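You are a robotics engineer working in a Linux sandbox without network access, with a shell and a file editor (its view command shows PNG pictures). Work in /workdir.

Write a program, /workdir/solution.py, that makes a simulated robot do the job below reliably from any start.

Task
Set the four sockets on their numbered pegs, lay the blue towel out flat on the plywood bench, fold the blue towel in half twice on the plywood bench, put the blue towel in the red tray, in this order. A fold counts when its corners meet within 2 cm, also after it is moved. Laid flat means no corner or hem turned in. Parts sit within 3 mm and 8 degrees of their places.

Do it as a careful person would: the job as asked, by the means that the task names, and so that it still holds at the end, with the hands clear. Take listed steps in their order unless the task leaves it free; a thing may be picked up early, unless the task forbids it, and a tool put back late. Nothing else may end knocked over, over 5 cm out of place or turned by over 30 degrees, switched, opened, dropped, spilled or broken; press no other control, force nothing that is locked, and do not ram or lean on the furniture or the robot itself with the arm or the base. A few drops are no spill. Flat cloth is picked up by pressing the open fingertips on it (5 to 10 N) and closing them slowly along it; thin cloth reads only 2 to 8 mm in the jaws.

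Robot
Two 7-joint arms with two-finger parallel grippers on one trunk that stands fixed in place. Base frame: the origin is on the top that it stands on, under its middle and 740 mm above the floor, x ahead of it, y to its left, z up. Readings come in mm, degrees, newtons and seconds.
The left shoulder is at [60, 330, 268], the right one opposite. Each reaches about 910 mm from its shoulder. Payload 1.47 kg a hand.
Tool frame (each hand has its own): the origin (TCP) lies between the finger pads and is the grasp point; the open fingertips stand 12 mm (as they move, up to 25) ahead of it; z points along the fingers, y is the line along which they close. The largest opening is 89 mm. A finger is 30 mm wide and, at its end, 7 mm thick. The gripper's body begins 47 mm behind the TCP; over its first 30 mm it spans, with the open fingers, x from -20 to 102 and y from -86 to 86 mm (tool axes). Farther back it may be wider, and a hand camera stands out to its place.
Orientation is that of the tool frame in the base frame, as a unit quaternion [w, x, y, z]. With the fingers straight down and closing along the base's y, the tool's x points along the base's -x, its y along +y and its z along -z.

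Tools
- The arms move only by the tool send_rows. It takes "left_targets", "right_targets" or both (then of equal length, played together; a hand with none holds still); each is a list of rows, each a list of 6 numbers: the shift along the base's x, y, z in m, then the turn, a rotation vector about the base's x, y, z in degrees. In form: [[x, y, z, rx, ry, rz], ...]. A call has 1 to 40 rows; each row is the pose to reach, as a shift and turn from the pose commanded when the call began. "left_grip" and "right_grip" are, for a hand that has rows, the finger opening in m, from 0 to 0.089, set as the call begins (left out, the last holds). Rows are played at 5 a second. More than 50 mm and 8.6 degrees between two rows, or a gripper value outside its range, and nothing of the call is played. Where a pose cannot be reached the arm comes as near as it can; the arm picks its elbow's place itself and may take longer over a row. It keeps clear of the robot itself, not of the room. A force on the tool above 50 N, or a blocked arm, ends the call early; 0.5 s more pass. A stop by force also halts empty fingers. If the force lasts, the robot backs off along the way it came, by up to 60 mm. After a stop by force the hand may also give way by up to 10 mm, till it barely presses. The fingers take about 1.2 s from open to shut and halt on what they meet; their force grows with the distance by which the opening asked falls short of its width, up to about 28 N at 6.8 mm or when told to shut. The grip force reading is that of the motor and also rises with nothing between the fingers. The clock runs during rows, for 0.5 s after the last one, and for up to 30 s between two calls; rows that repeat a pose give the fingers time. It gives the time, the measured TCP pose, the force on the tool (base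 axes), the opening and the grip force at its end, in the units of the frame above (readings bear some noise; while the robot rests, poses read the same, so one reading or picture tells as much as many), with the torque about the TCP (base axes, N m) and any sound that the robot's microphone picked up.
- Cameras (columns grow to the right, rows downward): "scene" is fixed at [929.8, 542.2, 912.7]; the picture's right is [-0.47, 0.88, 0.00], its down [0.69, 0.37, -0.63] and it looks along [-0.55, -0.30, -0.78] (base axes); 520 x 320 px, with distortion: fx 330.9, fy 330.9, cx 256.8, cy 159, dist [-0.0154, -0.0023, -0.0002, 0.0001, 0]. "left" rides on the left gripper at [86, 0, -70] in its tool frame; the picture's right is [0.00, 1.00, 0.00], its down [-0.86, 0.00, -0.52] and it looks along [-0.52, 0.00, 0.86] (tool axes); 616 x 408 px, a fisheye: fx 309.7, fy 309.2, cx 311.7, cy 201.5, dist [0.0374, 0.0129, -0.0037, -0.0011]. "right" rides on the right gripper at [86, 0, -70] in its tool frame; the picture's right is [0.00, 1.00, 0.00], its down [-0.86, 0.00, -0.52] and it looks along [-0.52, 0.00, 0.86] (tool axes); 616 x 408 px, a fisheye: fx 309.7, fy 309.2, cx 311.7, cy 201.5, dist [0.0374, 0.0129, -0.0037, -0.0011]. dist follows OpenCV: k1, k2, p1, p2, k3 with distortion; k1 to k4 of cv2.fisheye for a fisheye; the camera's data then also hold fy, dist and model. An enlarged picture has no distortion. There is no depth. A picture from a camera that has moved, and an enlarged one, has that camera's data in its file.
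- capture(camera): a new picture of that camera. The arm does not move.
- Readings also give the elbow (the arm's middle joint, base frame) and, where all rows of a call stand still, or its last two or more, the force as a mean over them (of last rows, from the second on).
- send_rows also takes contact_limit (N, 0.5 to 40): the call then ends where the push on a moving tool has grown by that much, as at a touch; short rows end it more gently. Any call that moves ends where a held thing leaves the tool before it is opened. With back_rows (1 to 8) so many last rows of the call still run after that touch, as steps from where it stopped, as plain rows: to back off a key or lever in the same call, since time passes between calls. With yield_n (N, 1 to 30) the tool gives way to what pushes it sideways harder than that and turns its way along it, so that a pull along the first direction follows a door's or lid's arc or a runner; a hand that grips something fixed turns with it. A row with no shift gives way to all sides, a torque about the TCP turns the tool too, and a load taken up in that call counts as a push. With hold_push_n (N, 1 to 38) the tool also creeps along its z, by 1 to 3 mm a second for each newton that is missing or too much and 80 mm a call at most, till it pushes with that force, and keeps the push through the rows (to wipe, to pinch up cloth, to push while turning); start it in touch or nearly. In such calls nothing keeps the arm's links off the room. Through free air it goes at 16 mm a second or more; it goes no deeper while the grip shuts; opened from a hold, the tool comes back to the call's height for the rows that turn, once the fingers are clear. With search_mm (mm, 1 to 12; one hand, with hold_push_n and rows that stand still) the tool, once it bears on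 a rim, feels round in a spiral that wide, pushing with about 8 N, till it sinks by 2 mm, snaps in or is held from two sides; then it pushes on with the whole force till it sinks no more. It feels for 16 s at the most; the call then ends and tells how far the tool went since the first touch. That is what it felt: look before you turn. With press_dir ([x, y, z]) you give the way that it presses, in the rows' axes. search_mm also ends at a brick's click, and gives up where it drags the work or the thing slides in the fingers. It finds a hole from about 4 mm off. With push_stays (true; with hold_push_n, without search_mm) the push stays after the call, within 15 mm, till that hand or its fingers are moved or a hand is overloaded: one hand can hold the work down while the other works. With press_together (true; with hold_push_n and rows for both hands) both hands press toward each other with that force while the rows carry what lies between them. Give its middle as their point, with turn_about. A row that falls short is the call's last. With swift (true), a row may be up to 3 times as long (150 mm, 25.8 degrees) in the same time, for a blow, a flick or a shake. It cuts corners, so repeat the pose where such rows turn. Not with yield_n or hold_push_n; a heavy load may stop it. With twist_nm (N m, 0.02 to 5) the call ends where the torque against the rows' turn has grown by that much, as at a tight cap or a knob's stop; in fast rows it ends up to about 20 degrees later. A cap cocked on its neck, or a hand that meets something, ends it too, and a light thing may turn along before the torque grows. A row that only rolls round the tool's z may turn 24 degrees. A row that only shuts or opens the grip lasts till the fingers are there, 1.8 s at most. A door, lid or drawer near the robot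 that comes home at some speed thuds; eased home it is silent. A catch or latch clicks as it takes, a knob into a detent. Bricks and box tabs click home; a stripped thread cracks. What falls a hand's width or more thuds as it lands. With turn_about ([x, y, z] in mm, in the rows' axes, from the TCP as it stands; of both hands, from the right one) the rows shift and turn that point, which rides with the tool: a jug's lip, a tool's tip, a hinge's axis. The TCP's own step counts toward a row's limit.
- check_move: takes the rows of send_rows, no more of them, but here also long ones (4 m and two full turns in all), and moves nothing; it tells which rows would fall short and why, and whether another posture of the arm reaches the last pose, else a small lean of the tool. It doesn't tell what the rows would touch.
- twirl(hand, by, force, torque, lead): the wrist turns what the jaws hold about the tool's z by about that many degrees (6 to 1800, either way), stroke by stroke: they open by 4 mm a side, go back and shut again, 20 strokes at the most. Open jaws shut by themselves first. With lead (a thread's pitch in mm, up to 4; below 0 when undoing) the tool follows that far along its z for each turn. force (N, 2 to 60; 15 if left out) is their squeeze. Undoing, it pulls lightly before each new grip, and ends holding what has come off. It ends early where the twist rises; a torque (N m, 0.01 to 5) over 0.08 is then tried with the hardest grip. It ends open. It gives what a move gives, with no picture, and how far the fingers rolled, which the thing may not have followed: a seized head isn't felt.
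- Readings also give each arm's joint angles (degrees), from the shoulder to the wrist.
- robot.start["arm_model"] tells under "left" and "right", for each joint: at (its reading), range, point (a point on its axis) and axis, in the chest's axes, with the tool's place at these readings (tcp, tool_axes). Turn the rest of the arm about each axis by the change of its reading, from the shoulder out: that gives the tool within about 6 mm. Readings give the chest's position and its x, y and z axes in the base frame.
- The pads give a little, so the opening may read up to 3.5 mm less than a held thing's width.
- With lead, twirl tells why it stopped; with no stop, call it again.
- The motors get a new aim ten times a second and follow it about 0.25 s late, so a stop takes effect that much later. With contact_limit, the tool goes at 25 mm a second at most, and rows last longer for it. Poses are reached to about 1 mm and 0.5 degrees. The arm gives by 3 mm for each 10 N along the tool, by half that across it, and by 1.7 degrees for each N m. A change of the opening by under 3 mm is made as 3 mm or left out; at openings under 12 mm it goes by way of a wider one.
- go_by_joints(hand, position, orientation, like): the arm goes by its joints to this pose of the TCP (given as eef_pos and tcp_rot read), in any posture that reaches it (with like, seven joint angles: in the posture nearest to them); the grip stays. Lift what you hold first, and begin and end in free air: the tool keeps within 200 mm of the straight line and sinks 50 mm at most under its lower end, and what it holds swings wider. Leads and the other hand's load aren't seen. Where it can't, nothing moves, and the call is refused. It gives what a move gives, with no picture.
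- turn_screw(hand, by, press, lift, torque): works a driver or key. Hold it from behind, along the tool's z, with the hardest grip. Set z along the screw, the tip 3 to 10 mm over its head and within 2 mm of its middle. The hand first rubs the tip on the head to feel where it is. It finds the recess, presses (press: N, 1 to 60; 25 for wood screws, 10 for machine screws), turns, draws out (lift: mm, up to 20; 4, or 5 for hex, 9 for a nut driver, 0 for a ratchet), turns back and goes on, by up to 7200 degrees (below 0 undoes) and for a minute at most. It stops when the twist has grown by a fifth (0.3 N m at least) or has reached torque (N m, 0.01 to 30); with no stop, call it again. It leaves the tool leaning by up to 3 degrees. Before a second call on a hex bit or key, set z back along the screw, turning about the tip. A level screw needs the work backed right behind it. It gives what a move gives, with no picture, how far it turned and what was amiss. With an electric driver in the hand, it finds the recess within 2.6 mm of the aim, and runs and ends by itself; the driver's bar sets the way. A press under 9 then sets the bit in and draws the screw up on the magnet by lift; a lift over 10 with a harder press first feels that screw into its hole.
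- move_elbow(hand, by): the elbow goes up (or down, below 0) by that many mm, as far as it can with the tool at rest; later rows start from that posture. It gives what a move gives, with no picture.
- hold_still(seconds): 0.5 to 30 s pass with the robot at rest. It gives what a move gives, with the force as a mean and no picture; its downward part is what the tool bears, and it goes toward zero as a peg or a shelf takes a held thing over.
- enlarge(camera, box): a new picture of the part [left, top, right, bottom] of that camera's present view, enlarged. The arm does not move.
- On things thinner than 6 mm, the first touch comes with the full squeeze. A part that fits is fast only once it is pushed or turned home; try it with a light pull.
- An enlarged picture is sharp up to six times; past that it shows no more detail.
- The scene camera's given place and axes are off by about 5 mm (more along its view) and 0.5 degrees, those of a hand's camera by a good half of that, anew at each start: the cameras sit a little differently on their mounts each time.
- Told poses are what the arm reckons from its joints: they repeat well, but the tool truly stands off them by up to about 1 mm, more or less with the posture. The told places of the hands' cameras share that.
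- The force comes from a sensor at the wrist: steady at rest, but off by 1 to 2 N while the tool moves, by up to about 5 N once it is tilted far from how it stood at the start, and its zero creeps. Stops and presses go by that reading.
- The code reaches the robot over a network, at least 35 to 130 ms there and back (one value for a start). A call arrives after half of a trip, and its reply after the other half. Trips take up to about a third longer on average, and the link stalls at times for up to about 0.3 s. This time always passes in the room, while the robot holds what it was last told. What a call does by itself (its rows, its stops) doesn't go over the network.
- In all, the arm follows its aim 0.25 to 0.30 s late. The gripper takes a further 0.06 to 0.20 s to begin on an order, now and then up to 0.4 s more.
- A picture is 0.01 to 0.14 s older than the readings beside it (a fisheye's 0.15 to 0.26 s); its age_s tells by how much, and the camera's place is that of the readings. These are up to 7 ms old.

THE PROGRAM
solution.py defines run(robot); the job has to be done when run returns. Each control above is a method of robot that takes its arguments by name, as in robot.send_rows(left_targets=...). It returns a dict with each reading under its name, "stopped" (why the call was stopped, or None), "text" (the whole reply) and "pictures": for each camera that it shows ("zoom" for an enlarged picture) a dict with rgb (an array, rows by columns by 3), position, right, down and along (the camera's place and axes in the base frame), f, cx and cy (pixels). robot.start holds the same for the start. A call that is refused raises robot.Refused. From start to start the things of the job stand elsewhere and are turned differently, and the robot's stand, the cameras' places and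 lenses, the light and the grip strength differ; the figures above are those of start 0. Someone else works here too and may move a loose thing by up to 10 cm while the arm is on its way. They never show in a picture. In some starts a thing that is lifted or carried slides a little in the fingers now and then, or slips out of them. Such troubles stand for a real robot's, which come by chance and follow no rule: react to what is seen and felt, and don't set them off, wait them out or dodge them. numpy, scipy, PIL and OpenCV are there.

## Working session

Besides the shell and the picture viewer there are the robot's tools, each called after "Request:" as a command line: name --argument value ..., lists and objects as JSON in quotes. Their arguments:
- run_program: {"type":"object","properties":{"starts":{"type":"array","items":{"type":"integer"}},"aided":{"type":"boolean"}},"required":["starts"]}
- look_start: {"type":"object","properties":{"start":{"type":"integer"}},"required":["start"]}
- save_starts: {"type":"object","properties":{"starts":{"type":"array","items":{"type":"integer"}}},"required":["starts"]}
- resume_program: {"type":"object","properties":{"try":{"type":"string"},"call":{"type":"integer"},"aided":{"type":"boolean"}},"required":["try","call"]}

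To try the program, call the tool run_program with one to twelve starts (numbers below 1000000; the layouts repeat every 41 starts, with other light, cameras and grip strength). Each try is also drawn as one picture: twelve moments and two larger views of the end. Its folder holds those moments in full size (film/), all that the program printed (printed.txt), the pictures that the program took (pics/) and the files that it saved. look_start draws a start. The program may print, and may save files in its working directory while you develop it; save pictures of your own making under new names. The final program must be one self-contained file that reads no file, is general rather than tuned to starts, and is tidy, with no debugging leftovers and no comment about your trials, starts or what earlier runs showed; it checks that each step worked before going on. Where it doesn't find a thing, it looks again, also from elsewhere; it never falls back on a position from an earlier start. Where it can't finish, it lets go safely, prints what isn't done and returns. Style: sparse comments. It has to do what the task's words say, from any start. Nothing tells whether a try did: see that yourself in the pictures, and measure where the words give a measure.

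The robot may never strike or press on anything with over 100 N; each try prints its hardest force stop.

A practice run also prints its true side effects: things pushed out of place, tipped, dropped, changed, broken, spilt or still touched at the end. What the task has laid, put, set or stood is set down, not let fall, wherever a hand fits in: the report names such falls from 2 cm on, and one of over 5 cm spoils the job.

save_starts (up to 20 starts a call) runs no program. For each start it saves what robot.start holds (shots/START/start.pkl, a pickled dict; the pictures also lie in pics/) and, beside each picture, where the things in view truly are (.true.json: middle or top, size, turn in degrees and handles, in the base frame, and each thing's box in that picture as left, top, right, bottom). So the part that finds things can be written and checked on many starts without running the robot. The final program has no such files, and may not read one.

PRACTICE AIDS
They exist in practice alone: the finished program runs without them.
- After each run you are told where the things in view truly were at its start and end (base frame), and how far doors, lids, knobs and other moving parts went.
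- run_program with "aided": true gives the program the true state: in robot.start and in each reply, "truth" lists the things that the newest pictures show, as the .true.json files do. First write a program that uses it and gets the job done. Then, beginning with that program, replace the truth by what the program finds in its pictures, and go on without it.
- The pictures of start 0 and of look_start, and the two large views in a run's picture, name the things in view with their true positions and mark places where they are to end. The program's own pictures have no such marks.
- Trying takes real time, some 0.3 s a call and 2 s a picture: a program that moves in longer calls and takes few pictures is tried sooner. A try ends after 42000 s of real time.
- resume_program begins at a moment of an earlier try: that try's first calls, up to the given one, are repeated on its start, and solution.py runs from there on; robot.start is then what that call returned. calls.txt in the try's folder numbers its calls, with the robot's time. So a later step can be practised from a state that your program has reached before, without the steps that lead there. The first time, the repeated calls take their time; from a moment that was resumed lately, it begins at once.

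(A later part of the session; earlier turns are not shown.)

Request:
run_program --starts '[0]' --aided true

```text
start 0: the program ran to its end; ended at 6 s after 9 calls; force stops 0; side effects: none; picture: runs/005_start0/film.png
truly, at the start (base frame, mm): thirteen millimetre socket middle [221.0, 5.0, 19.0], turned 171.0 degrees; seventeen millimetre socket middle [188.0, -43.0, 19.0], turned -121.0 degrees; nineteen millimetre socket middle [294.0, -32.0, 19.0], turned 137.0 degrees; twenty-four millimetre socket middle [128.0, 136.0, 19.0], turned -59.0 degrees; blue towel middle [443.0, 139.0, 16.0], its own corners [[408.0, 83.0, 1.0], [549.0, 162.0, 1.0], [514.0, 208.0, 23.0], [303.0, 75.0, 1.0]], 28% lying open; plywood bench top [318.0, 247.0, 0.0], turned 45.0 degrees; red tray top [542.0, 450.0, 4.0], turned 56.0 degrees; red tray middle [542.0, 450.0, 15.0], turned 56.0 degrees
truly, at the end (base frame, mm): thirteen millimetre socket middle [221.0, 5.0, 19.0], turned 171.0 degrees; seventeen millimetre socket middle [188.0, -43.0, 19.0], turned -121.0 degrees; nineteen millimetre socket middle [294.0, -32.0, 19.0], turned 137.0 degrees; twenty-four millimetre socket middle [128.0, 136.0, 19.0], turned -59.0 degrees; blue towel middle [443.0, 139.0, 16.0], its own corners [[408.0, 83.0, 1.0], [549.0, 162.0, 1.0], [514.0, 208.0, 23.0], [303.0, 75.0, 1.0]], 28% lying open; plywood bench top [318.0, 247.0, 0.0], turned 45.0 degrees; red tray top [542.0, 450.0, 4.0], turned 56.0 degrees; red tray middle [542.0, 450.0, 15.0], turned 56.0 degrees
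re': [294.0, -32.0, 19.0], 'size': [28.0, 28.0, 38.0], 'yaw': 137.0, 'tilt': 0, 'foot_top_z': [0.0, 38.0]}, {'name': 'twenty-four millimetre socket', 'centre': [128.0, 136.0, 19.0], 'size': [35.0, 35.0, 38.0], 'yaw': -59.0, 'tilt': 0, 'foot_top_z': [0.0, 38.0]}, {'name': 'blue towel', 'centre': [443.0, 139.0, 16.0], 'corners': [[428.0, 235.0, 4.0], [289.0, 63.0, 20.0], [503.0, 67.0, 1.0], [566.0, 201.0, 7.0]], 'top_z': 53.0, 'own_corners': [[408.0, 83.0, 1.0], [549.0, 162.0, 1.0], [514.0, 208.0, 23.0], [303.0, 75.0, 1.0]], 'lies_open': 0.28}, {'name': 'plywood bench', 'top': [318.0, 247.0, 0.0], 'size': [1290.0, 690.0], 'yaw': 45.0}, {'name': 'red tray', 'top': [542.0, 450.0, 4.0], 'size': [230.0, 300.0], 'yaw': 56.0}, {'name': 'red tray', 'centre': [542.0, 450.0, 15.0], 'size': [240.0, 310.0, 30.0], 'yaw': 56.0, 'tilt': 0, 'foot_top_z': [0.0, 30.0]}], 'pictures': {}}
{'stopped': None, 'text': 'right hand would fall short: row 1 (row 1: joint 2, 7 at its end (1 is at the shoulder); short by 67.0 mm and 0.0 degrees; another posture of the arm reaches the last pose)', 'right hand would fall short': 'row 1 (row 1: joint 2, 7 at its end (1 is at the shoulder); short by 67.0 mm and 0.0 degrees; another posture of the arm reaches the last pose)', 'truth': [{'name': 'thirteen millimetre socket', 'centre': [221.0, 5.0, 19.0], 'size': [23.0, 23.0, 38.0], 'yaw': 171.0, 'tilt': 0, 'foot_top_z': [0.0, 38.0]}, {'name': 'seventeen millimetre socket', 'centre': [188.0, -43.0, 19.0], 'size': [25.0, 25.0, 38.0], 'yaw': -121.0, 'tilt': 0, 'foot_top_z': [0.0, 38.0]}, {'name': 'nineteen millimetre socket', 'centre': [294.0, -32.0, 19.0], 'size': [28.0, 28.0, 38.0], 'yaw': 137.0, 'tilt': 0, 'foot_top_z': [0.0, 38.0]}, {'name': 'twenty-four millimetre socket', 'centre': [128.0, 136.0, 19.0],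 'size': [35.0, 35.0, 38.0], 'yaw': -59.0, 'tilt': 0, 'foot_top_z': [0.0, 38.0]}, {'name': 'blue towel', 'centre': [443.0, 139.0, 16.0], 'corners': [[428.0, 235.0, 4.0], [289.0, 63.0, 20.0], [503.0, 67.0, 1.0], [566.0, 201.0, 7.0]], 'top_z': 53.0, 'own_corners': [[408.0, 83.0, 1.0], [549.0, 162.0, 1.0], [514.0, 208.0, 23.0], [303.0, 75.0, 1.0]], 'lies_open': 0.28}, {'name': 'plywood bench', 'top': [318.0, 247.0, 0.0], 'size': [1290.0, 690.0], 'yaw': 45.0}, {'name': 'red tray', 'top': [542.0, 450.0, 4.0], 'size': [230.0, 300.0], 'yaw': 56.0}, {'name': 'red tray', 'centre': [542.0, 450.0, 15.0], 'size': [240.0, 310.0, 30.0], 'yaw': 56.0, 'tilt': 0, 'foot_top_z': [0.0, 30.0]}], 'pictures': {}}
```

```bash
cd /workdir; ls -R runs/005_start0; cat runs/005_start0/calls.txt | cut -c1-200; cut -c1-900 runs/005_start0/printed.txt
```

```text
runs/005_start0:
calls.txt
film
film.png
pics
printed.txt
solution.py

runs/005_start0/film:
00_0s.png
01_0s.png
02_0s.png
03_5s.png
04_5s.png
05_5s.png
06_5s.png
07_5s.png
08_5s.png
09_6s.png
10_6s.png
11_6s.png

runs/005_start0/pics:
000_left.json
000_left.png
000_right.json
000_right.png
000_scene.json
000_scene.png
002_right.json
002_right.png
005_right.json
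005_right.png
006_zoom.json
006_zoom.png
007_zoom.json
007_zoom.png
1 3.8 s send_rows
2 3.8 s capture
3 5.3 s send_rows
4 5.3 s capture
5 5.4 s enlarge
6 5.4 s enlarge
7 5.5 s check_move
8 5.5 s check_move
9 5.6 s check_move
['Refused', 'start']
dict_keys(['stopped', 'text', 't', 'left_eef_pos', 'left_tcp_rot', 'left_wrist_force', 'left_moment', 'left_grip_width', 'left_grip_force', 'left_joint angles', 'left_elbow', 'right_eef_pos', 'right_tcp_rot', 'right_wrist_force', 'right_moment', 'right_grip_width', 'right_grip_force', 'right_joint angles', 'right_elbow', 'chest position', 'chest axes', 'truth', 'pictures', 'arm_model'])
[{'name': 'thirteen millimetre socket', 'centre': [221.0, 5.0, 19.0], 'size': [23.0, 23.0, 38.0], 'yaw': 171.0, 'tilt': 0, 'foot_top_z': [0.0, 38.0]}, {'name': 'seventeen millimetre socket', 'centre': [188.0, -43.0, 19.0], 'size': [25.0, 25.0, 38.0], 'yaw': -121.0, 'tilt': 0, 'foot_top_z': [0.0, 38.0]}, {'name': 'nineteen millimetre socket', 'centre': [294.0, -32.0, 19.0], 'size': [28.0, 28.0, 38.0], 'yaw': 137.0, 'tilt': 0, 'foot_top_z': [0.0, 38.0]}, {'name': 'twenty-four millimetre socket', 'centre': [128.0, 136.0, 19.0], 'size': [35.0, 35.0, 38.0], 'yaw': -59.0, 'tilt': 0, 'foot_top_z': [0.0, 38.0]}, {'name': 'blue towel', 'centre': [443.0, 139.0, 16.0], 'corners': [[428.0, 235.0, 4.0], [289.0, 63.0, 20.0], [503.0, 67.0, 1.0], [566.0, 201.0, 7.0]], 'top_z': 53.0, 'own_corners': [[408.0, 83.0, 1.0], [549.0, 162.0, 1.0], [514.0, 208.0, 23.0], [303.0, 75.0, 1.0]], 'lies_open': 0.28}, {'
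t: 3.8 | left_eef_pos: [463.8, 397.5, 268.2] | left_tcp_rot: [0.0, 0.0, 1.0, -0.001] | left_wrist_force: [0.1, -0.1, 0.1] | left_moment: [0.0, 0.01, 0.01] | left_grip_width: 88.8 | left_grip_force: 0.0 | left_joint angles: [-68.2, -21.9, 51.3, 123.2, 17.9, 71.9, 155.1] | left_elbow: [69.1, 241.0, 552.1] | right_eef_pos: [327.9, -44.3, 212.0] | right_tcp_rot: [0.0, 0.791, -0.612, -0.001] | right_wrist_force: [0.0, 0.0, -0.1] | right_moment: [-0.01, 0.01, 0.01] | right_grip_width: 88.8 | right_grip_force: 0.0 | right_joint angles: [-3.2, 117.7, 142.5, 125.0, -87.5, 147.2, -175.2] | right_elbow: [340.0, -313.8, 169.1] | right hand out of reach, approached as far as the arm can: row 15 (row 15: joint 2, 7 at its end (1 is at the shoulder); short by 15.0 mm and 8.0 degrees) | right joints allow a turn about the tool's z of: [350.0, 0.0] | chest position: [-0.1, -0.1, 268.0] | chest axes: [[1.
2.6259753704071045
dict_keys(['stopped', 'text', 't', 'left_eef_pos', 'left_tcp_rot', 'left_wrist_force', 'left_moment', 'left_grip_width', 'left_grip_force', 'left_joint angles', 'left_elbow', 'right_eef_pos', 'right_tcp_rot', 'right_wrist_force', 'right_moment', 'right_grip_width', 'right_grip_force', 'right_joint angles', 'right_elbow', 'right hand out of reach, approached as far as the arm can', "right joints allow a turn about the tool's z of", 'chest position', 'chest axes', 'truth', 'pictures'])
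taken ['right'] None
t: 5.3 | left_eef_pos: [463.9, 397.1, 268.1] | left_tcp_rot: [0.0, 0.001, 1.0, -0.001] | left_wrist_force: [0.2, -0.1, 0.1] | left_moment: [0.01, 0.03, 0.0] | left_grip_width: 88.8 | left_grip_force: 0.2 | left_joint angles: [-68.2, -21.9, 51.3, 123.2, 17.9, 71.9, 155.2] | left_elbow: [69.1, 241.0, 552.1] | right_eef_pos: [227.7, -144.3, 132.1] | right_tcp_rot: [0.0, 0.791, -0.612, 0.001] | right_wrist_force: [-0.1, 0.2, 0.1] | right_moment: [-0.04, -0.01, 0.0] | right_grip_width: 88.8 | right_grip_force: 0.0 | right_joint angles: [-43.1, 117.7, 120.3, 157.8, -72.8, 127.0, -171.9] | right_elbow: [289.0, -482.9, 155.1] | right joints allow a turn about the tool's z of: [360.0, 0.0] | chest position: [-0.1, -0.1, 268.0] | chest axes: [[1.0, -0.0001, 0.0], [0.0001, 1.0, 0.0], [0.0, 0.0, 1.0]] [] None
0.9640781879425049
taken ['right'] None
2.61 times; it has an f, cx and cy of its own ['zoom'] None
{'position': array([ 248.9, -227.8,  201.4]), 'right': array([-9.678e-01, -2.517e-01, -1.000e-04]), 'down': array([-0.2156,  0.8291,  0.5159]), 'along': array([-0.1298,  0.4992, -0.8566]), 'f': 807.2, 'cx': 312.9, 'cy': 370.1, 'age_s': 0.226, 'rgb': (616, 616, 3)}
3.99 times; it has an f, cx and cy of its own ['zoom'] None
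{'position': array([929.8, 542.2, 912.7]), 'right': array([-0.4707,  0.8823,  0.    ]), 'down': array([ 0.687 ,  0.3665, -0.6275]), 'along': array([-0.5536, -0.2954, -0.7786]), 'f': 1320.9, 'cx': 387.3, 'cy': 336.5, 'age_s': 0.107, 'rgb': (321, 520, 3)}
[{'name': 'thirteen millimetre socket', 'centre': [221.0, 5.0, 19.0], 'size': [23.0, 23.0, 38.0], 'yaw': 171.0, 'tilt': 0, 'foot_top_z': [0.0, 38.0]}, {'name': 'seventeen millimetre socket', 'centre': [188.0, -43.0, 19.0], 'size': [25.0, 25.0, 38.0], 'yaw': -121.0, 'tilt': 0, 'foot_top_z': [0.0, 38.0]}, {'name': 'nineteen millimetre socket', 'centre': [294.0, -32.0, 19.0], 'size': [28.0, 28.0, 38.0], 'yaw': 137.0, 'tilt': 0, 'foot_top_z': [0.0, 38.0]}, {'name': 'twenty-four millimetre socket', 'centre': [128.0, 136.0, 19.0], 'size': [35.0, 35.0, 38.0], 'yaw': -59.0, 'tilt': 0, 'foot_top_z': [0.0, 38.0]}, {'name': 'blue towel', 'centre': [443.0, 139.0, 16.0], 'corners': [[428.0, 235.0, 4.0], [289.0, 63.0, 20.0], [503.0, 67.0, 1.0], [566.0, 201.0, 7.0]], 'top_z': 53.0, 'own_corners': [[408.0, 83.0, 1.0], [549.0, 162.0, 1.0], [514.0, 208.0, 23.0], [303.0, 75.0, 1.0]], 'lies_open': 0.28}, {'
{'stopped': None, 'text': 'right hand would fall short: row 1 (row 1: joint 2, 7 at its end (1 is at the shoulder); short by 878.0 mm and 0.0 degrees; no clear posture reaches the last pose from here)', 'right hand would fall short': 'row 1 (row 1: joint 2, 7 at its end (1 is at the shoulder); short by 878.0 mm and 0.0 degrees; no clear posture reaches the last pose from here)', 'truth': [{'name': 'thirteen millimetre socket', 'centre': [221.0, 5.0, 19.0], 'size': [23.0, 23.0, 38.0], 'yaw': 171.0, 'tilt': 0, 'foot_top_z': [0.0, 38.0]}, {'name': 'seventeen millimetre socket', 'centre': [188.0, -43.0, 19.0], 'size': [25.0, 25.0, 38.0], 'yaw':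 -121.0, 'tilt': 0, 'foot_top_z': [0.0, 38.0]}, {'name': 'nineteen millimetre socket', 'centre': [294.0, -32.0, 19.0], 'size': [28.0, 28.0, 38.0], 'yaw': 137.0, 'tilt': 0, 'foot_top_z': [0.0, 38.0]}, {'name': 'twenty-four millimetre socket', 'centre': 
{'stopped': None, 'text': "right hand would fall short: row 1 (row 1: the arm would meet the robot's body; short by 39.0 mm and 0.0 degrees; no clear posture reaches the last pose from here)", 'right hand would fall short': "row 1 (row 1: the arm would meet the robot's body; short by 39.0 mm and 0.0 degrees; no clear posture reaches the last pose from here)", 'truth': [{'name': 'thirteen millimetre socket', 'centre': [221.0, 5.0, 19.0], 'size': [23.0, 23.0, 38.0], 'yaw': 171.0, 'tilt': 0, 'foot_top_z': [0.0, 38.0]}, {'name': 'seventeen millimetre socket', 'centre': [188.0, -43.0, 19.0], 'size': [25.0, 25.0, 38.0], 'yaw': -121.0, 'tilt': 0, 'foot_top_z': [0.0, 38.0]}, {'name': 'nineteen millimetre socket', 'centre': [294.0, -32.0, 19.0], 'size': [28.0, 28.0, 38.0], 'yaw': 137.0, 'tilt': 0, 'foot_top_z': [0.0, 38.0]}, {'name': 'twenty-four millimetre socket', 'centre': [128.0, 136.0, 19.0]
{'stopped': None, 'text': 'right hand would fall short: row 1 (row 1: joint 2, 7 at its end (1 is at the shoulder); short by 67.0 mm and 0.0 degrees; another posture of the arm reaches the last pose)', 'right hand would fall short': 'row 1 (row 1: joint 2, 7 at its end (1 is at the shoulder); short by 67.0 mm and 0.0 degrees; another posture of the arm reaches the last pose)', 'truth': [{'name': 'thirteen millimetre socket', 'centre': [221.0, 5.0, 19.0], 'size': [23.0, 23.0, 38.0], 'yaw': 171.0, 'tilt': 0, 'foot_top_z': [0.0, 38.0]}, {'name': 'seventeen millimetre socket', 'centre': [188.0, -43.0, 19.0], 'size': [25.0, 25.0, 38.0], 'yaw':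 -121.0, 'tilt': 0, 'foot_top_z': [0.0, 38.0]}, {'name': 'nineteen millimetre socket', 'centre': [294.0, -32.0, 19.0], 'size': [28.0, 28.0, 38.0], 'yaw': 137.0, 'tilt': 0, 'foot_top_z': [0.0, 38.0]}, {'name': 'twenty-four millimetre socket', 'centre': [1
```

View /workdir/runs/005_start0/pics/006_zoom.png

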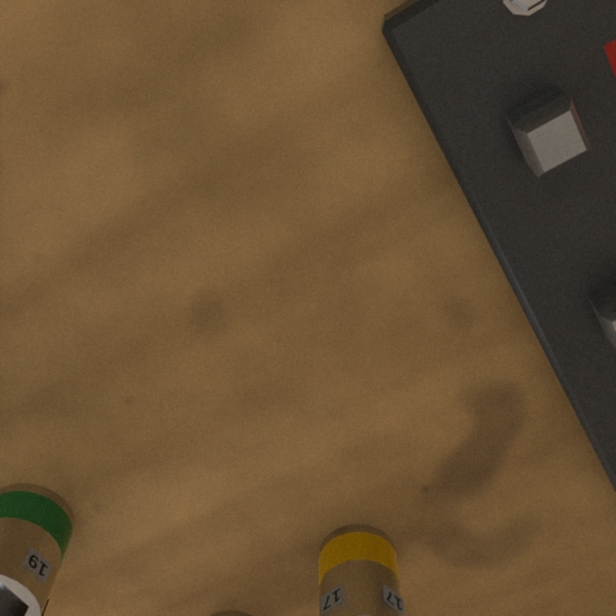

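View /workdir/runs/005_start0/pics/007_zoom.png

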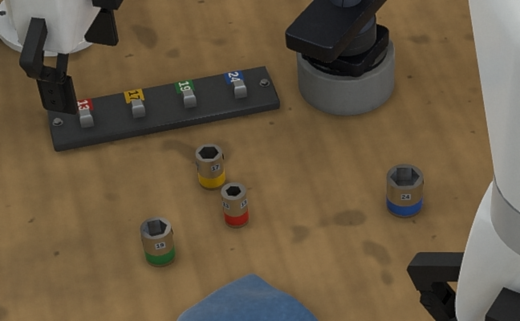

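View /workdir/runs/005_start0/film.png

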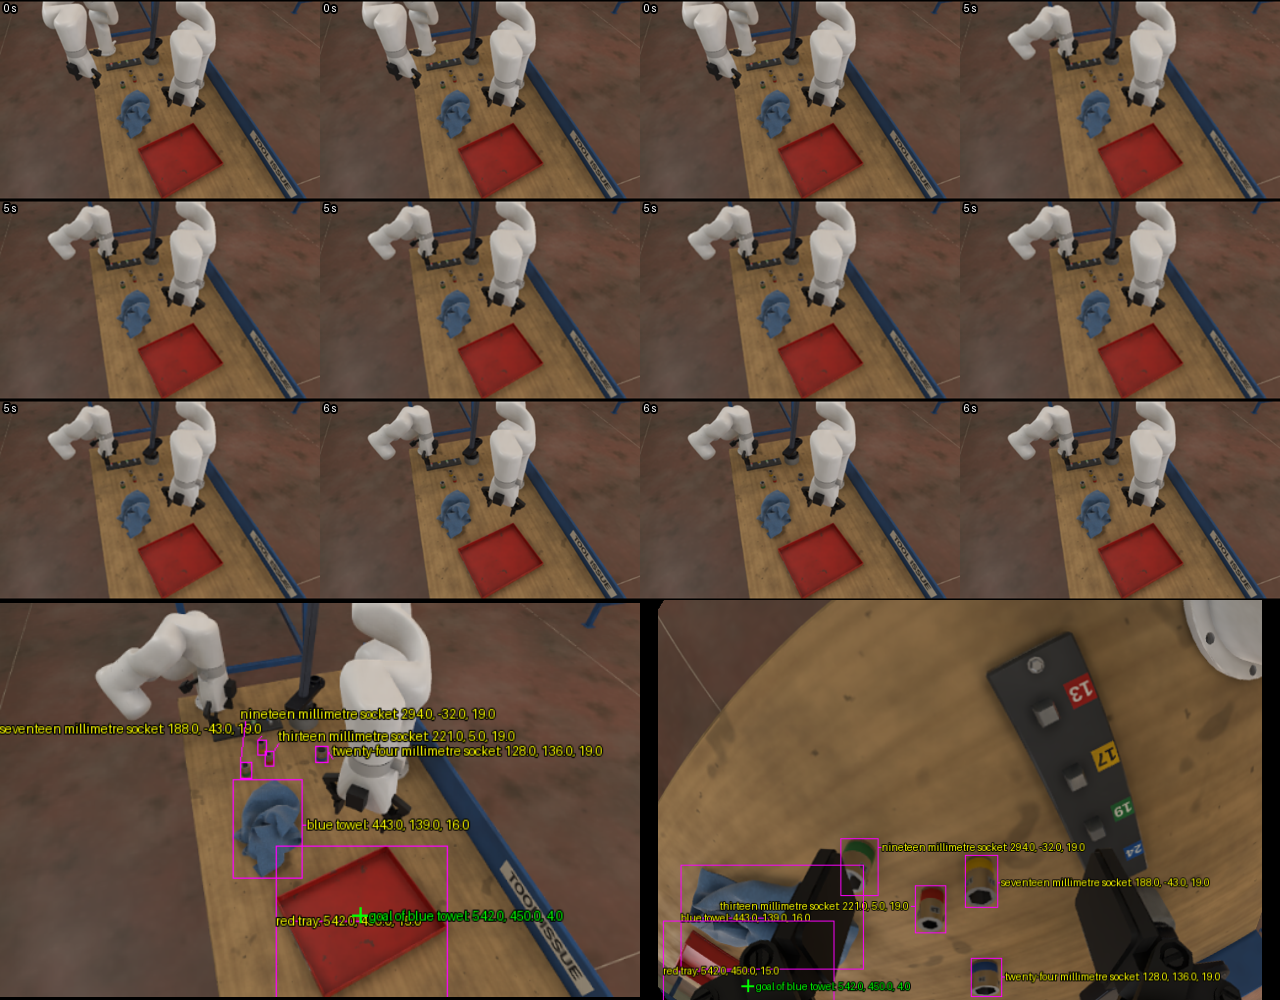

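```bash
mkdir -p /workdir/src /workdir/exp; cd /workdir; cat > src/base.py <<'EOF'
import math

import cv2
import numpy as np
from scipy import ndimage, optimize
from scipy.spatial.transform import Rotation

HANDS = ("left", "right")
OPEN = 89.0
UP = np.array([0.0, 0.0, 1.0])


class Trouble(Exception):
    pass


def other(hand):
    return "right" if hand == "left" else "left"


def wrap(angle, period=360.0):
    return (angle + period / 2) % period - period / 2


def unit(v):
    v = np.asarray(v, float)
    return v / max(np.linalg.norm(v), 1e-9)


def heading(v):
    return math.degrees(math.atan2(v[1], v[0]))


def toward(angle):
    return np.array([math.cos(math.radians(angle)), math.sin(math.radians(angle))])


def at(xy, z):
    return np.array([xy[0], xy[1], z], float)


def dist(a, b):
    return float(np.linalg.norm(np.asarray(a, float) - np.asarray(b, float)))


def tool_rot(yaw, pitch=0.0, roll=0.0):
    """Fingers down, camera side toward yaw; pitch swings the fingers toward the camera side."""
    return Rotation.from_euler("ZYX", [yaw, -pitch, roll + 180.0], degrees=True)


class Picture:
    def __init__(self, data):
        self.data = data
        self.rgb = np.ascontiguousarray(data["rgb"]).astype(np.uint8)
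        self.pos = np.array(data["position"], float)
        self.axes = np.array([data["right"], data["down"], data["along"]], float)
        self.f = np.array([data["f"], data.get("fy", data["f"])], float)
        self.c = np.array([data["cx"], data["cy"]], float)
        self.model = data.get("model")
        self.k = np.array(data.get("dist", np.zeros(5)), float)
        self.h, self.w = self.rgb.shape[:2]

    def project(self, points):
        q = (np.asarray(points, float) - self.pos) @ self.axes.T
        k = self.k
        if self.model == "fisheye":
            r = np.maximum(np.hypot(q[..., 0], q[..., 1]), 1e-9)
            t = np.arctan2(r, q[..., 2])
            t2 = t * t
            bent = t * (1 + t2 * (k[0] + t2 * (k[1] + t2 * (k[2] + t2 * k[3]))))
            uv = q[..., :2] * (np.where(t < 1.4, bent, 9.0) / r)[..., None]
        else:
            uv = q[..., :2] / np.maximum(q[..., 2:], 1e-3)
            r2 = np.minimum((uv ** 2).sum(-1, keepdims=True), 2.0)
            uv = uv * (1 + r2 * (k[0] + r2 * k[1]))
        return uv * self.f + self.c

    def rays(self, pixels):
        uv = (np.asarray(pixels, float) - self.c) / self.f
        bent = np.maximum(np.linalg.norm(uv, axis=-1, keepdims=True), 1e-9)
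        k, t = self.k, bent
        for _ in range(8):
            t2 = t * t
            if self.model == "fisheye":
                t = bent / (1 + t2 * (k[0] + t2 * (k[1] + t2 * (k[2] + t2 * k[3]))))
            else:
                t = bent / (1 + t2 * (k[0] + t2 * k[1]))
        if self.model != "fisheye":
            t = np.arctan(t)
        return np.concatenate([uv / bent * np.sin(t), np.cos(t)], -1) @ self.axes

    def on_plane(self, pixels, z):
        d = self.rays(pixels)
        return self.pos + d * ((z - self.pos[2]) / np.minimum(d[..., 2:], -1e-3))

    def shows(self, points, margin=0):
        uv = self.project(points)
        return ((uv >= margin) & (uv <= np.array([self.w, self.h]) - 1 - margin)).all(-1)

    def sample(self, points, image=None):
        uv = self.project(points).astype(np.float32)
        return cv2.remap(self.rgb if image is None else image, uv[..., 0], uv[..., 1], cv2.INTER_LINEAR)


class Grid:
    """A raster on the bench: columns along x, rows along y."""

    def __init__(self, centre, half, step):
        self.step = step
        self.shape = tuple(int(2 * h / step) + 1 for h in np.broadcast_to(half, 2)[::-1])
        self.origin = np.asarray(centre[:2], float) - (np.array(self.shape[::-1]) - 1) * step / 2

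    def points(self, z=0.0):
        v, u = np.indices(self.shape)
        return np.dstack([self.origin[0] + u * self.step, self.origin[1] + v * self.step, np.full(self.shape, z)])

    def xy(self, cells):
        return self.origin + np.asarray(cells, float) * self.step

    def cells(self, xy):
        return (np.asarray(xy, float)[..., :2] - self.origin) / self.step
EOF
cat > src/arms.py <<'EOF'
class Arms:
    """Both arms in absolute terms: a pose is (position, yaw, pitch, roll), yaw not wrapped."""

    def __init__(self, robot):
        self.robot = robot
        self.model = robot.start["arm_model"]
        self.now = {}
        self.aim = {}
        self.note(robot.start)
        self.shoulder = {h: np.array(self.model[h]["point"][0]) + robot.start["chest position"] for h in HANDS}
        for hand in HANDS:
            sign = -1 if hand == "right" else 1
            guess = self.azimuth(hand, self.pos(hand)) + sign * self.joints(hand)[6]
            self.aim[hand] = np.r_[self.pos(hand), guess, 0.0, 0.0]
            self.settle(hand)

    def note(self, reply):
        self.now.update({k: v for k, v in reply.items() if k != "pictures"})
        return reply

    def pos(self, hand):
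        return np.array(self.now[hand + "_eef_pos"], float)

    def rot(self, hand):
        w, x, y, z = self.now[hand + "_tcp_rot"]
        return Rotation.from_quat([x, y, z, w])

    def force(self, hand):
        return np.array(self.now[hand + "_wrist_force"], float)

    def width(self, hand):
        return float(self.now[hand + "_grip_width"])

    def joints(self, hand):
        return np.array(self.now[hand + "_joint angles"], float)

    def yaw(self, hand):
        return self.aim[hand][3]

    def azimuth(self, hand, xy):
        return heading(np.asarray(xy[:2]) - self.shoulder[hand][:2])

    def reach(self, hand, xy):
        return dist(xy[:2], self.shoulder[hand][:2])

    def settle(self, hand):
        """Take the measured pose as the commanded one."""
        old, now = self.aim[hand][3:], self.rot(hand)
        fit = optimize.least_squares(
            lambda a: np.r_[(tool_rot(*a) * now.inv()).as_rotvec(degrees=True), 1e-3 * (a - old)], old)
        self.aim[hand] = np.r_[self.pos(hand), fit.x]

    def easy_yaw(self, hand, xy, yaw, period=360.0):
        """The equivalent of yaw that keeps the last joint nearest its middle."""
        middle = self.azimuth(hand, xy)
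        return middle + wrap(yaw - middle, period)

    def pose(self, hand, pos=None, yaw=None, pitch=None, roll=None):
        new = self.aim[hand].copy()
        if pos is not None:
            new[:3] = pos
        for i, value in enumerate((yaw, pitch, roll)):
            if value is not None:
                new[3 + i] = value
        return new

    def rows(self, hand, poses):
        start = self.aim[hand]
        back = tool_rot(*start[3:]).inv()
        return [[float(v) for v in np.r_[(p[:3] - start[:3]) / 1000, (tool_rot(*p[3:]) * back).as_rotvec(degrees=True)]]
                for p in poses]

    def send(self, tracks, grips=None, **options):
        """One call; tracks maps a hand to its poses, row by row."""
        for hand, poses in tracks.items():
            options[hand + "_targets"] = self.rows(hand, poses)
        for hand, opening in (grips or {}).items():
            options[hand + "_grip"] = float(np.clip(opening, 0, OPEN)) / 1000
        reply = self.note(self.robot.send_rows(**options))
        short = any("out of reach" in key for key in reply)
        for hand, poses in tracks.items():
            self.aim[hand] = np.array(poses[-1], float)
            if reply["stopped"] or short or "hold_push_n" in options:
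                self.settle(hand)
        reply["halted"] = bool(reply["stopped"] or short)
        return reply

    def tracks(self, ways, speed):
        """Rows through the way points of each hand, leg by leg in step."""
        here = {h: self.aim[h] for h in ways}
        tracks = {h: [] for h in ways}
        for leg in range(len(next(iter(ways.values())))):
            count = 1
            for h in ways:
                step = ways[h][leg] - here[h]
                count = max(count, math.ceil(np.linalg.norm(step[:3]) / min(speed / 5, 48)),
                            math.ceil((np.linalg.norm(step[3:5]) + abs(step[5])) / 8.2))
            for h in ways:
                tracks[h] += list(np.linspace(here[h], ways[h][leg], count + 1)[1:])
                here[h] = ways[h][leg]
        return tracks

    def follow(self, ways, speed=240.0, grips=None, **options):
        tracks = self.tracks(ways, speed)
        first = next(iter(tracks))
        while True:
            count = 1
            while count < min(40, len(tracks[first])) and all(
                    np.abs(t[count][3:] - self.aim[h][3:]).sum() < 170 for h, t in tracks.items()):
                count += 1
            reply = self.send({h: t[:count] for h, t in tracks.items()}, grips, **options)
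            tracks, grips = {h: t[count:] for h, t in tracks.items()}, None
            if reply["halted"] or not tracks[first]:
                return reply

    def move(self, hand, pos=None, yaw=None, pitch=None, roll=None, speed=240.0, grip=None, **options):
        grips = None if grip is None else {hand: grip}
        return self.follow({hand: [self.pose(hand, pos, yaw, pitch, roll)]}, speed, grips, **options)

    def shift(self, hand, by, **options):
        return self.move(hand, self.aim[hand][:3] + by, **options)

    def grip(self, hand, opening, rows=1, **options):
        return self.send({hand: [self.aim[hand]] * rows}, {hand: opening}, **options)

    def wait(self, seconds):
        self.note(self.robot.hold_still(seconds=seconds))

    def look(self, camera):
        return Picture(self.note(self.robot.capture(camera=camera))["pictures"][camera])

    def zoom(self, camera, box):
        return Picture(self.note(self.robot.enlarge(camera=camera, box=[int(v) for v in box]))["pictures"]["zoom"])
EOF
cat > src/dbg.py <<'EOF'
import pickle, time
_n = [0]
def keep(name, obj):
    _n[0] += 1
    if isinstance(obj, Picture):
        obj = obj.data
    pickle.dump(obj, open(f"{_n[0]:03d}_{name}.pkl", "wb"))
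def truth(A, word):
    return [t for t in A.now.get("truth", []) if word in t["name"]]
def brief(A, hand, r=None, tag=""):
    print(tag, hand, "t", A.now["t"], "pos", A.pos(hand), "aim", A.aim[hand].round(1), "F", A.force(hand), "w", A.width(hand), "gf", A.now[hand+"_grip_force"], "q", A.joints(hand), "elb", A.now[hand+"_elbow"],
          (r["stopped"], {k: v for k, v in r.items() if not k.startswith(("left_", "right_", "chest")) and k not in ("t", "text", "truth", "pictures", "stopped", "halted")}) if r else "", flush=True)
def towel_truth(A, tag=""):
    for t in truth(A, "towel"):
        print(tag, "towel", t["own_corners"], t["lies_open"], t["top_z"], flush=True)
np.set_printoptions(suppress=True, precision=1, linewidth=250)
EOF
cat > mk.sh <<'EOF'
#!/bin/bash
# usage: mk.sh file...  (concatenate into solution.py)
cd /workdir
: > solution.py
for f in "$@"; do cat $f >> solution.py; printf '\n\n' >> solution.py; done
python3 -m py_compile solution.py
EOF
chmod +x mk.sh
cat > exp/e2.py <<'EOF'
def cam_pose(target, yaw, height, pitch=0):
    # tool position that puts the camera straight above target
    R = tool_rot(yaw, pitch)
    return at(target, height) - R.apply([86, 0, -70])
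def run(robot):
    A = Arms(robot)
    for h in HANDS: brief(A, h)
    socks = truth(A, "socket")
    h = "right"
    for s in socks[:3]:
        c = s["centre"]
        yaw = A.easy_yaw(h, c, A.azimuth(h, c) + 0)
        yaw = 200 if False else A.azimuth(h, c) + 120
        r = A.move(h, cam_pose(c, yaw, 160, 15), yaw, 15); brief(A, h, r)
        p = A.look(h)
        uv = p.project(at(c, 38)); print(uv)
        z = A.zoom(h, [uv[0]-51, uv[1]-51, uv[0]+51, uv[1]+51]); keep("sock", z)
    r = A.move(h, [200,-150,200], 30, 0); brief(A, h, r)
    r = A.move(h, [100,-150,150], -20, 0); brief(A, h, r)
    p = A.look(h); keep("rail", p)
    h = "left"
    c = socks[3]["centre"]
    r = A.move(h, cam_pose(c, A.yaw(h)-180, 160, 15)+[0,0,100], A.yaw(h)-180, 15); brief(A, h, r)
    r = A.shift(h, [0,0,-100]); brief(A, h, r)
    p = A.look(h)
    uv = p.project(at(c, 38)); print(uv)
    z = A.zoom(h, [uv[0]-51, uv[1]-51, uv[0]+51, uv[1]+51]); keep("sock", z)
EOF
./mk.sh src/base.py src/arms.py src/dbg.py exp/e2.py; python3 -c "
from solution import *
print(tool_rot(180).as_quat(), tool_rot(0,30).apply([0,0,1]), tool_rot(0,30).apply([1,0,0]))"
```

```text
[0. 1. 0. 0.] [ 0.5 -0.  -0.9] [0.9 0.  0.5]
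```

Request:
run_program --starts '[0]' --aided true

```text
start 0: the program ran to its end; ended at 20 s after 17 calls; force stops 0; side effects: none; picture: runs/006_start0/film.png
truly, at the start (base frame, mm): thirteen millimetre socket middle [221.0, 5.0, 19.0], turned 171.0 degrees; seventeen millimetre socket middle [188.0, -43.0, 19.0], turned -121.0 degrees; nineteen millimetre socket middle [294.0, -32.0, 19.0], turned 137.0 degrees; twenty-four millimetre socket middle [128.0, 136.0, 19.0], turned -59.0 degrees; blue towel middle [443.0, 139.0, 16.0], its own corners [[408.0, 83.0, 1.0], [549.0, 162.0, 1.0], [514.0, 208.0, 23.0], [303.0, 75.0, 1.0]], 28% lying open; plywood bench top [318.0, 247.0, 0.0], turned 45.0 degrees; red tray top [542.0, 450.0, 4.0], turned 56.0 degrees; red tray middle [542.0, 450.0, 15.0], turned 56.0 degrees
truly, at the end (base frame, mm): thirteen millimetre socket middle [221.0, 5.0, 19.0], turned 171.0 degrees; seventeen millimetre socket middle [188.0, -43.0, 19.0], turned -121.0 degrees; nineteen millimetre socket middle [294.0, -32.0, 19.0], turned 137.0 degrees; twenty-four millimetre socket middle [128.0, 136.0, 19.0], turned -59.0 degrees; blue towel middle [443.0, 139.0, 16.0], its own corners [[408.0, 83.0, 1.0], [549.0, 162.0, 1.0], [514.0, 208.0, 23.0], [303.0, 75.0, 1.0]], 28% lying open; plywood bench top [318.0, 247.0, 0.0], turned 45.0 degrees; red tray top [542.0, 450.0, 4.0], turned 56.0 degrees
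 left t 0.0 pos [464.  397.1 268.2] aim [464.  397.1 268.2 179.9  -0.    0.1] F [0. 0. 0.] w 88.8 gf 0.1 q [-68.2 -21.9  51.3 123.2  18.   71.9 155.2] elb [69.1, 241.0, 552.1] 
 right t 0.0 pos [536.6  -1.7 288.6] aim [536.6  -1.7 288.6 180.   -0.1  -0. ] F [0. 0. 0.] w 88.8 gf 0.0 q [  15.1   22.1   25.2   80.3   -9.4   79.6 -139.6] elb [202.9, -267.9, 522.0] 
 right t 2.2 pos [285.5   9.8  69.9] aim [285.8   9.9  70.1 184.3  15.   -0. ] F [-0.3  0.1 -0.4] w 88.8 gf 0.0 q [  17.8   12.4   34.1  132.     5.2   47.9 -136.1] elb [151.0, -269.8, 545.1] (None, {"right joints allow a turn about the tool's z of": [320.0, -40.0]})
[311.5 115.9]
 right t 3.3 pos [252.5 -36.7  69.6] aim [252.6 -36.3  70.1 186.   15.   -0. ] F [-0.3  0.3 -0.3] w 88.8 gf 0.0 q [  15.4    1.8   36.   143.4   13.1   46.4 -144.3] elb [102.0, -286.1, 559.9] (None, {"right joints allow a turn about the tool's z of": [320.0, -30.0]})
[312.2 114.7]
 right t 4.6 pos [359.2 -41.   70.1] aim [358.3 -41.2  70.1 171.9  15.   -0. ] F [-0.1  0.  -0.5] w 88.8 gf 0.1 q [  10.9   13.3   28.7  130.     6.2   48.9 -136.6] elb [166.1, -283.9, 543.0] (None, {"right joints allow a turn about the tool's z of": [320.0, -40.0]})
[310.2 113.2]
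 right t 8.9 pos [ 199.8 -150.1  200.3] aim [ 200. -150.  200.   30.    0.   -0.] F [0.  0.3 0.2] w 88.8 gf 0.2 q [  6.1 -65.1  36.6 159.4  33.4  81.9 -11.6] elb [-190.0, -325.2, 430.2] (None, {"right joints allow a turn about the tool's z of": [140.0, -270.0]})
 right t 10.9 pos [ 100.4 -150.3  150. ] aim [ 100. -150.  150.  -20.    0.   -0.] F [0.  0.3 0.1] w 88.8 gf 0.1 q [ 17.4 -95.   49.2 168.9  50.7 102.1  46.2] elb [-232.8, -380.3, 277.0] (None, {"right joints allow a turn about the tool's z of": [60.0, -330.0]})
 left t 17.4 pos [ 62.8 136.4 170.6] aim [ 63.  136.1 170.1  -0.1  15.    0.1] F [-0.1 -0.1 -0.1] w 88.8 gf 0.0 q [ 59.6 -75.2  43.2 168.   27.5  78.8  70. ] elb [-108.8, 547.9, 379.9] (None, {"left joints allow a turn about the tool's z of": [330.0, -70.0]})
 left t 20.0 pos [ 62.9 136.5  70.4] aim [ 63.  136.1  70.1  -0.1  15.    0.1] F [ 0.4  0.1 -0.2] w 88.8 gf 0.0 q [135.2 -49.4 -41.3 176.8 -52.   63.  139.3] elb [223.9, 444.0, 489.0] (None, {"left joints allow a turn about the tool's z of": [330.0, -70.0]})
[312.8 116.4]
```

```bash
cd /workdir; ls runs/006_start0 runs/006_start0/pics; cat > tools.py <<'EOF'
import cv2, numpy as np, glob, pickle, sys, os
def mont(ims, out, cols=3, size=None, labels=None):
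    ims=[cv2.imread(i) if isinstance(i,str) else i for i in ims]
    ims=[cv2.cvtColor(i,cv2.COLOR_GRAY2BGR) if i.ndim==2 else i for i in ims]
    if size: ims=[cv2.resize(i,None,fx=size/max(i.shape[:2]),fy=size/max(i.shape[:2]),interpolation=cv2.INTER_AREA if size<max(i.shape[:2]) else cv2.INTER_CUBIC) for i in ims]
    H=max(i.shape[0] for i in ims); W=max(i.shape[1] for i in ims)
    rows=(len(ims)+cols-1)//cols
    M=np.zeros((rows*H,cols*W,3),np.uint8)
    for k,i in enumerate(ims):
        i=np.ascontiguousarray(i).copy()
        if labels: cv2.putText(i,str(labels[k]),(3,14),0,0.45,(0,255,255),1)
        M[k//cols*H:k//cols*H+i.shape[0],k%cols*W:k%cols*W+i.shape[1]]=i
    cv2.imwrite(out,M)
def bgr(rgb): return np.ascontiguousarray(rgb[...,::-1])
if __name__=='__main__':
    out,cols,size=sys.argv[1],int(sys.argv[2]),int(sys.argv[3])
    mont(sys.argv[4:],out,cols,size,[os.path.basename(f)[:-4] for f in sys.argv[4:]])
EOF
python3 tools.py tmp/a.png 3 500 runs/006_start0/pics/*zoom.png runs/006_start0/pics/0[01][1-9]_right.png
```

```text
runs/006_start0:
001_sock.pkl
002_sock.pkl
003_sock.pkl
004_rail.pkl
005_sock.pkl
calls.txt
film
film.png
pics
printed.txt
solution.py

runs/006_start0/pics:
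000_left.json
000_left.png
000_right.json
000_right.png
000_scene.json
000_scene.png
002_right.json
002_right.png
003_zoom.json
003_zoom.png
005_right.json
005_right.png
006_zoom.json
006_zoom.png
008_right.json
008_right.png
009_zoom.json
009_zoom.png
013_right.json
013_right.png
018_left.json
018_left.png
019_zoom.json
019_zoom.png
```

View /workdir/tmp/a.png

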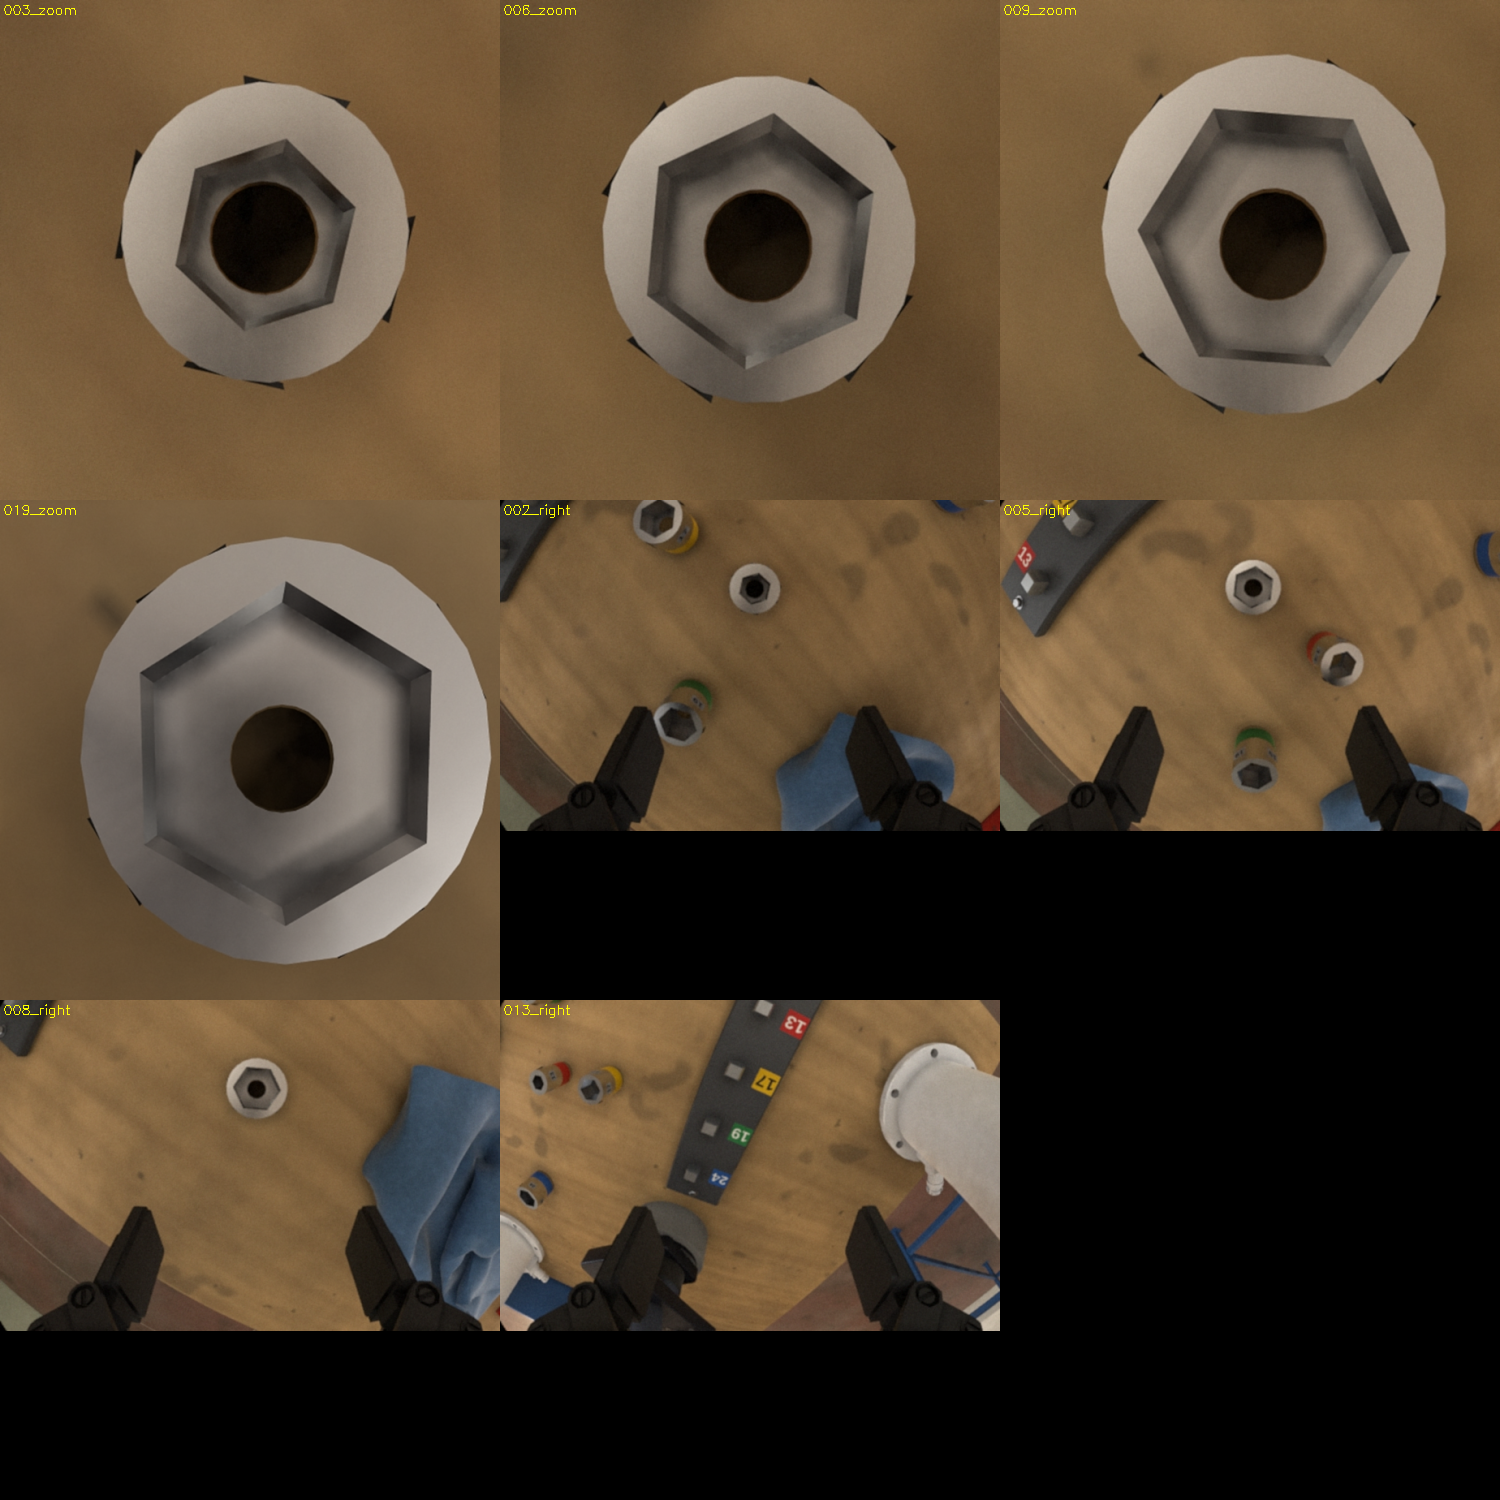

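```bash
cd /workdir; cat > exp/e3.py <<'EOF'
def run(robot):
    A = Arms(robot)
    socks = truth(A, "socket")
    tw = truth(A, "towel")[0]
    h = "right"
    s = socks[2]; c = s["centre"]
    yaw = A.easy_yaw(h, c, s["yaw"], 90)
    r = A.move(h, at(c, 150), yaw, 0, 0, grip=50); brief(A, h, r)
    r = A.move(h, at(c, 42)); brief(A, h, r)
    r = A.grip(h, 0); brief(A, h, r)
    keep("held", A.look(h))
    r = A.move(h, at(c, 150)); brief(A, h, r)
    r = A.move(h, [400, -50, 300]); brief(A, h, r)
    r = A.move(h, [400, -20, 300], 90, 75); brief(A, h, r)
    g = "left"
    r = A.move(g, [400, 250, 250], -90, 50); brief(A, g, r)
    p = A.look(g); keep("under", p)
    uv = p.project(A.pos(h)); print(uv)
    z = A.zoom(g, [uv[0]-51, uv[1]-51, uv[0]+51, uv[1]+51]); keep("under", z)
    r = A.move(h, at(c, 150), yaw, 0); brief(A, h, r)
    r = A.move(h, at(c, 42.5), speed=100); brief(A, h, r)
    r = A.grip(h, 50); brief(A, h, r)
    r = A.move(h, at(c, 150)); brief(A, h, r)
    r = A.move(h, [400, -150, 250], 0, 0); brief(A, h, r)
    c = np.array(tw["own_corners"][3]); 
    c = c[:2] + 15*unit(np.array(tw["centre"][:2])-c[:2])
    r = A.move(g, at(tw["centre"], 200), -30, 0); brief(A, g, r)
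    keep("tw", A.look(g))
    r = A.move(g, at(c, 80), -30, 0, grip=40); brief(A, g, r)
    r = A.move(g, at(c, 10), contact_limit=5); brief(A, g, r)
    r = A.grip(g, 40, rows=3, hold_push_n=7); brief(A, g, r)
    r = A.grip(g, 0, rows=8, hold_push_n=7); brief(A, g, r)
    keep("tw", A.look(g))
    r = A.move(g, at(c, 100), speed=100); brief(A, g, r)
    keep("tw", A.look(g)); keep("tw", A.look("scene")); towel_truth(A)
    r = A.move(g, [400, 150, 480]); brief(A, g, r)
    A.wait(2)
    keep("tw", A.look(g)); keep("tw", A.look("scene")); towel_truth(A)
    r = A.move(h, [400, -100, 250], -90, -50); brief(A, h, r)
    keep("tw", A.look(h)); towel_truth(A)
EOF
./mk.sh src/base.py src/arms.py src/dbg.py exp/e3.py
```

```text
(no output)
```

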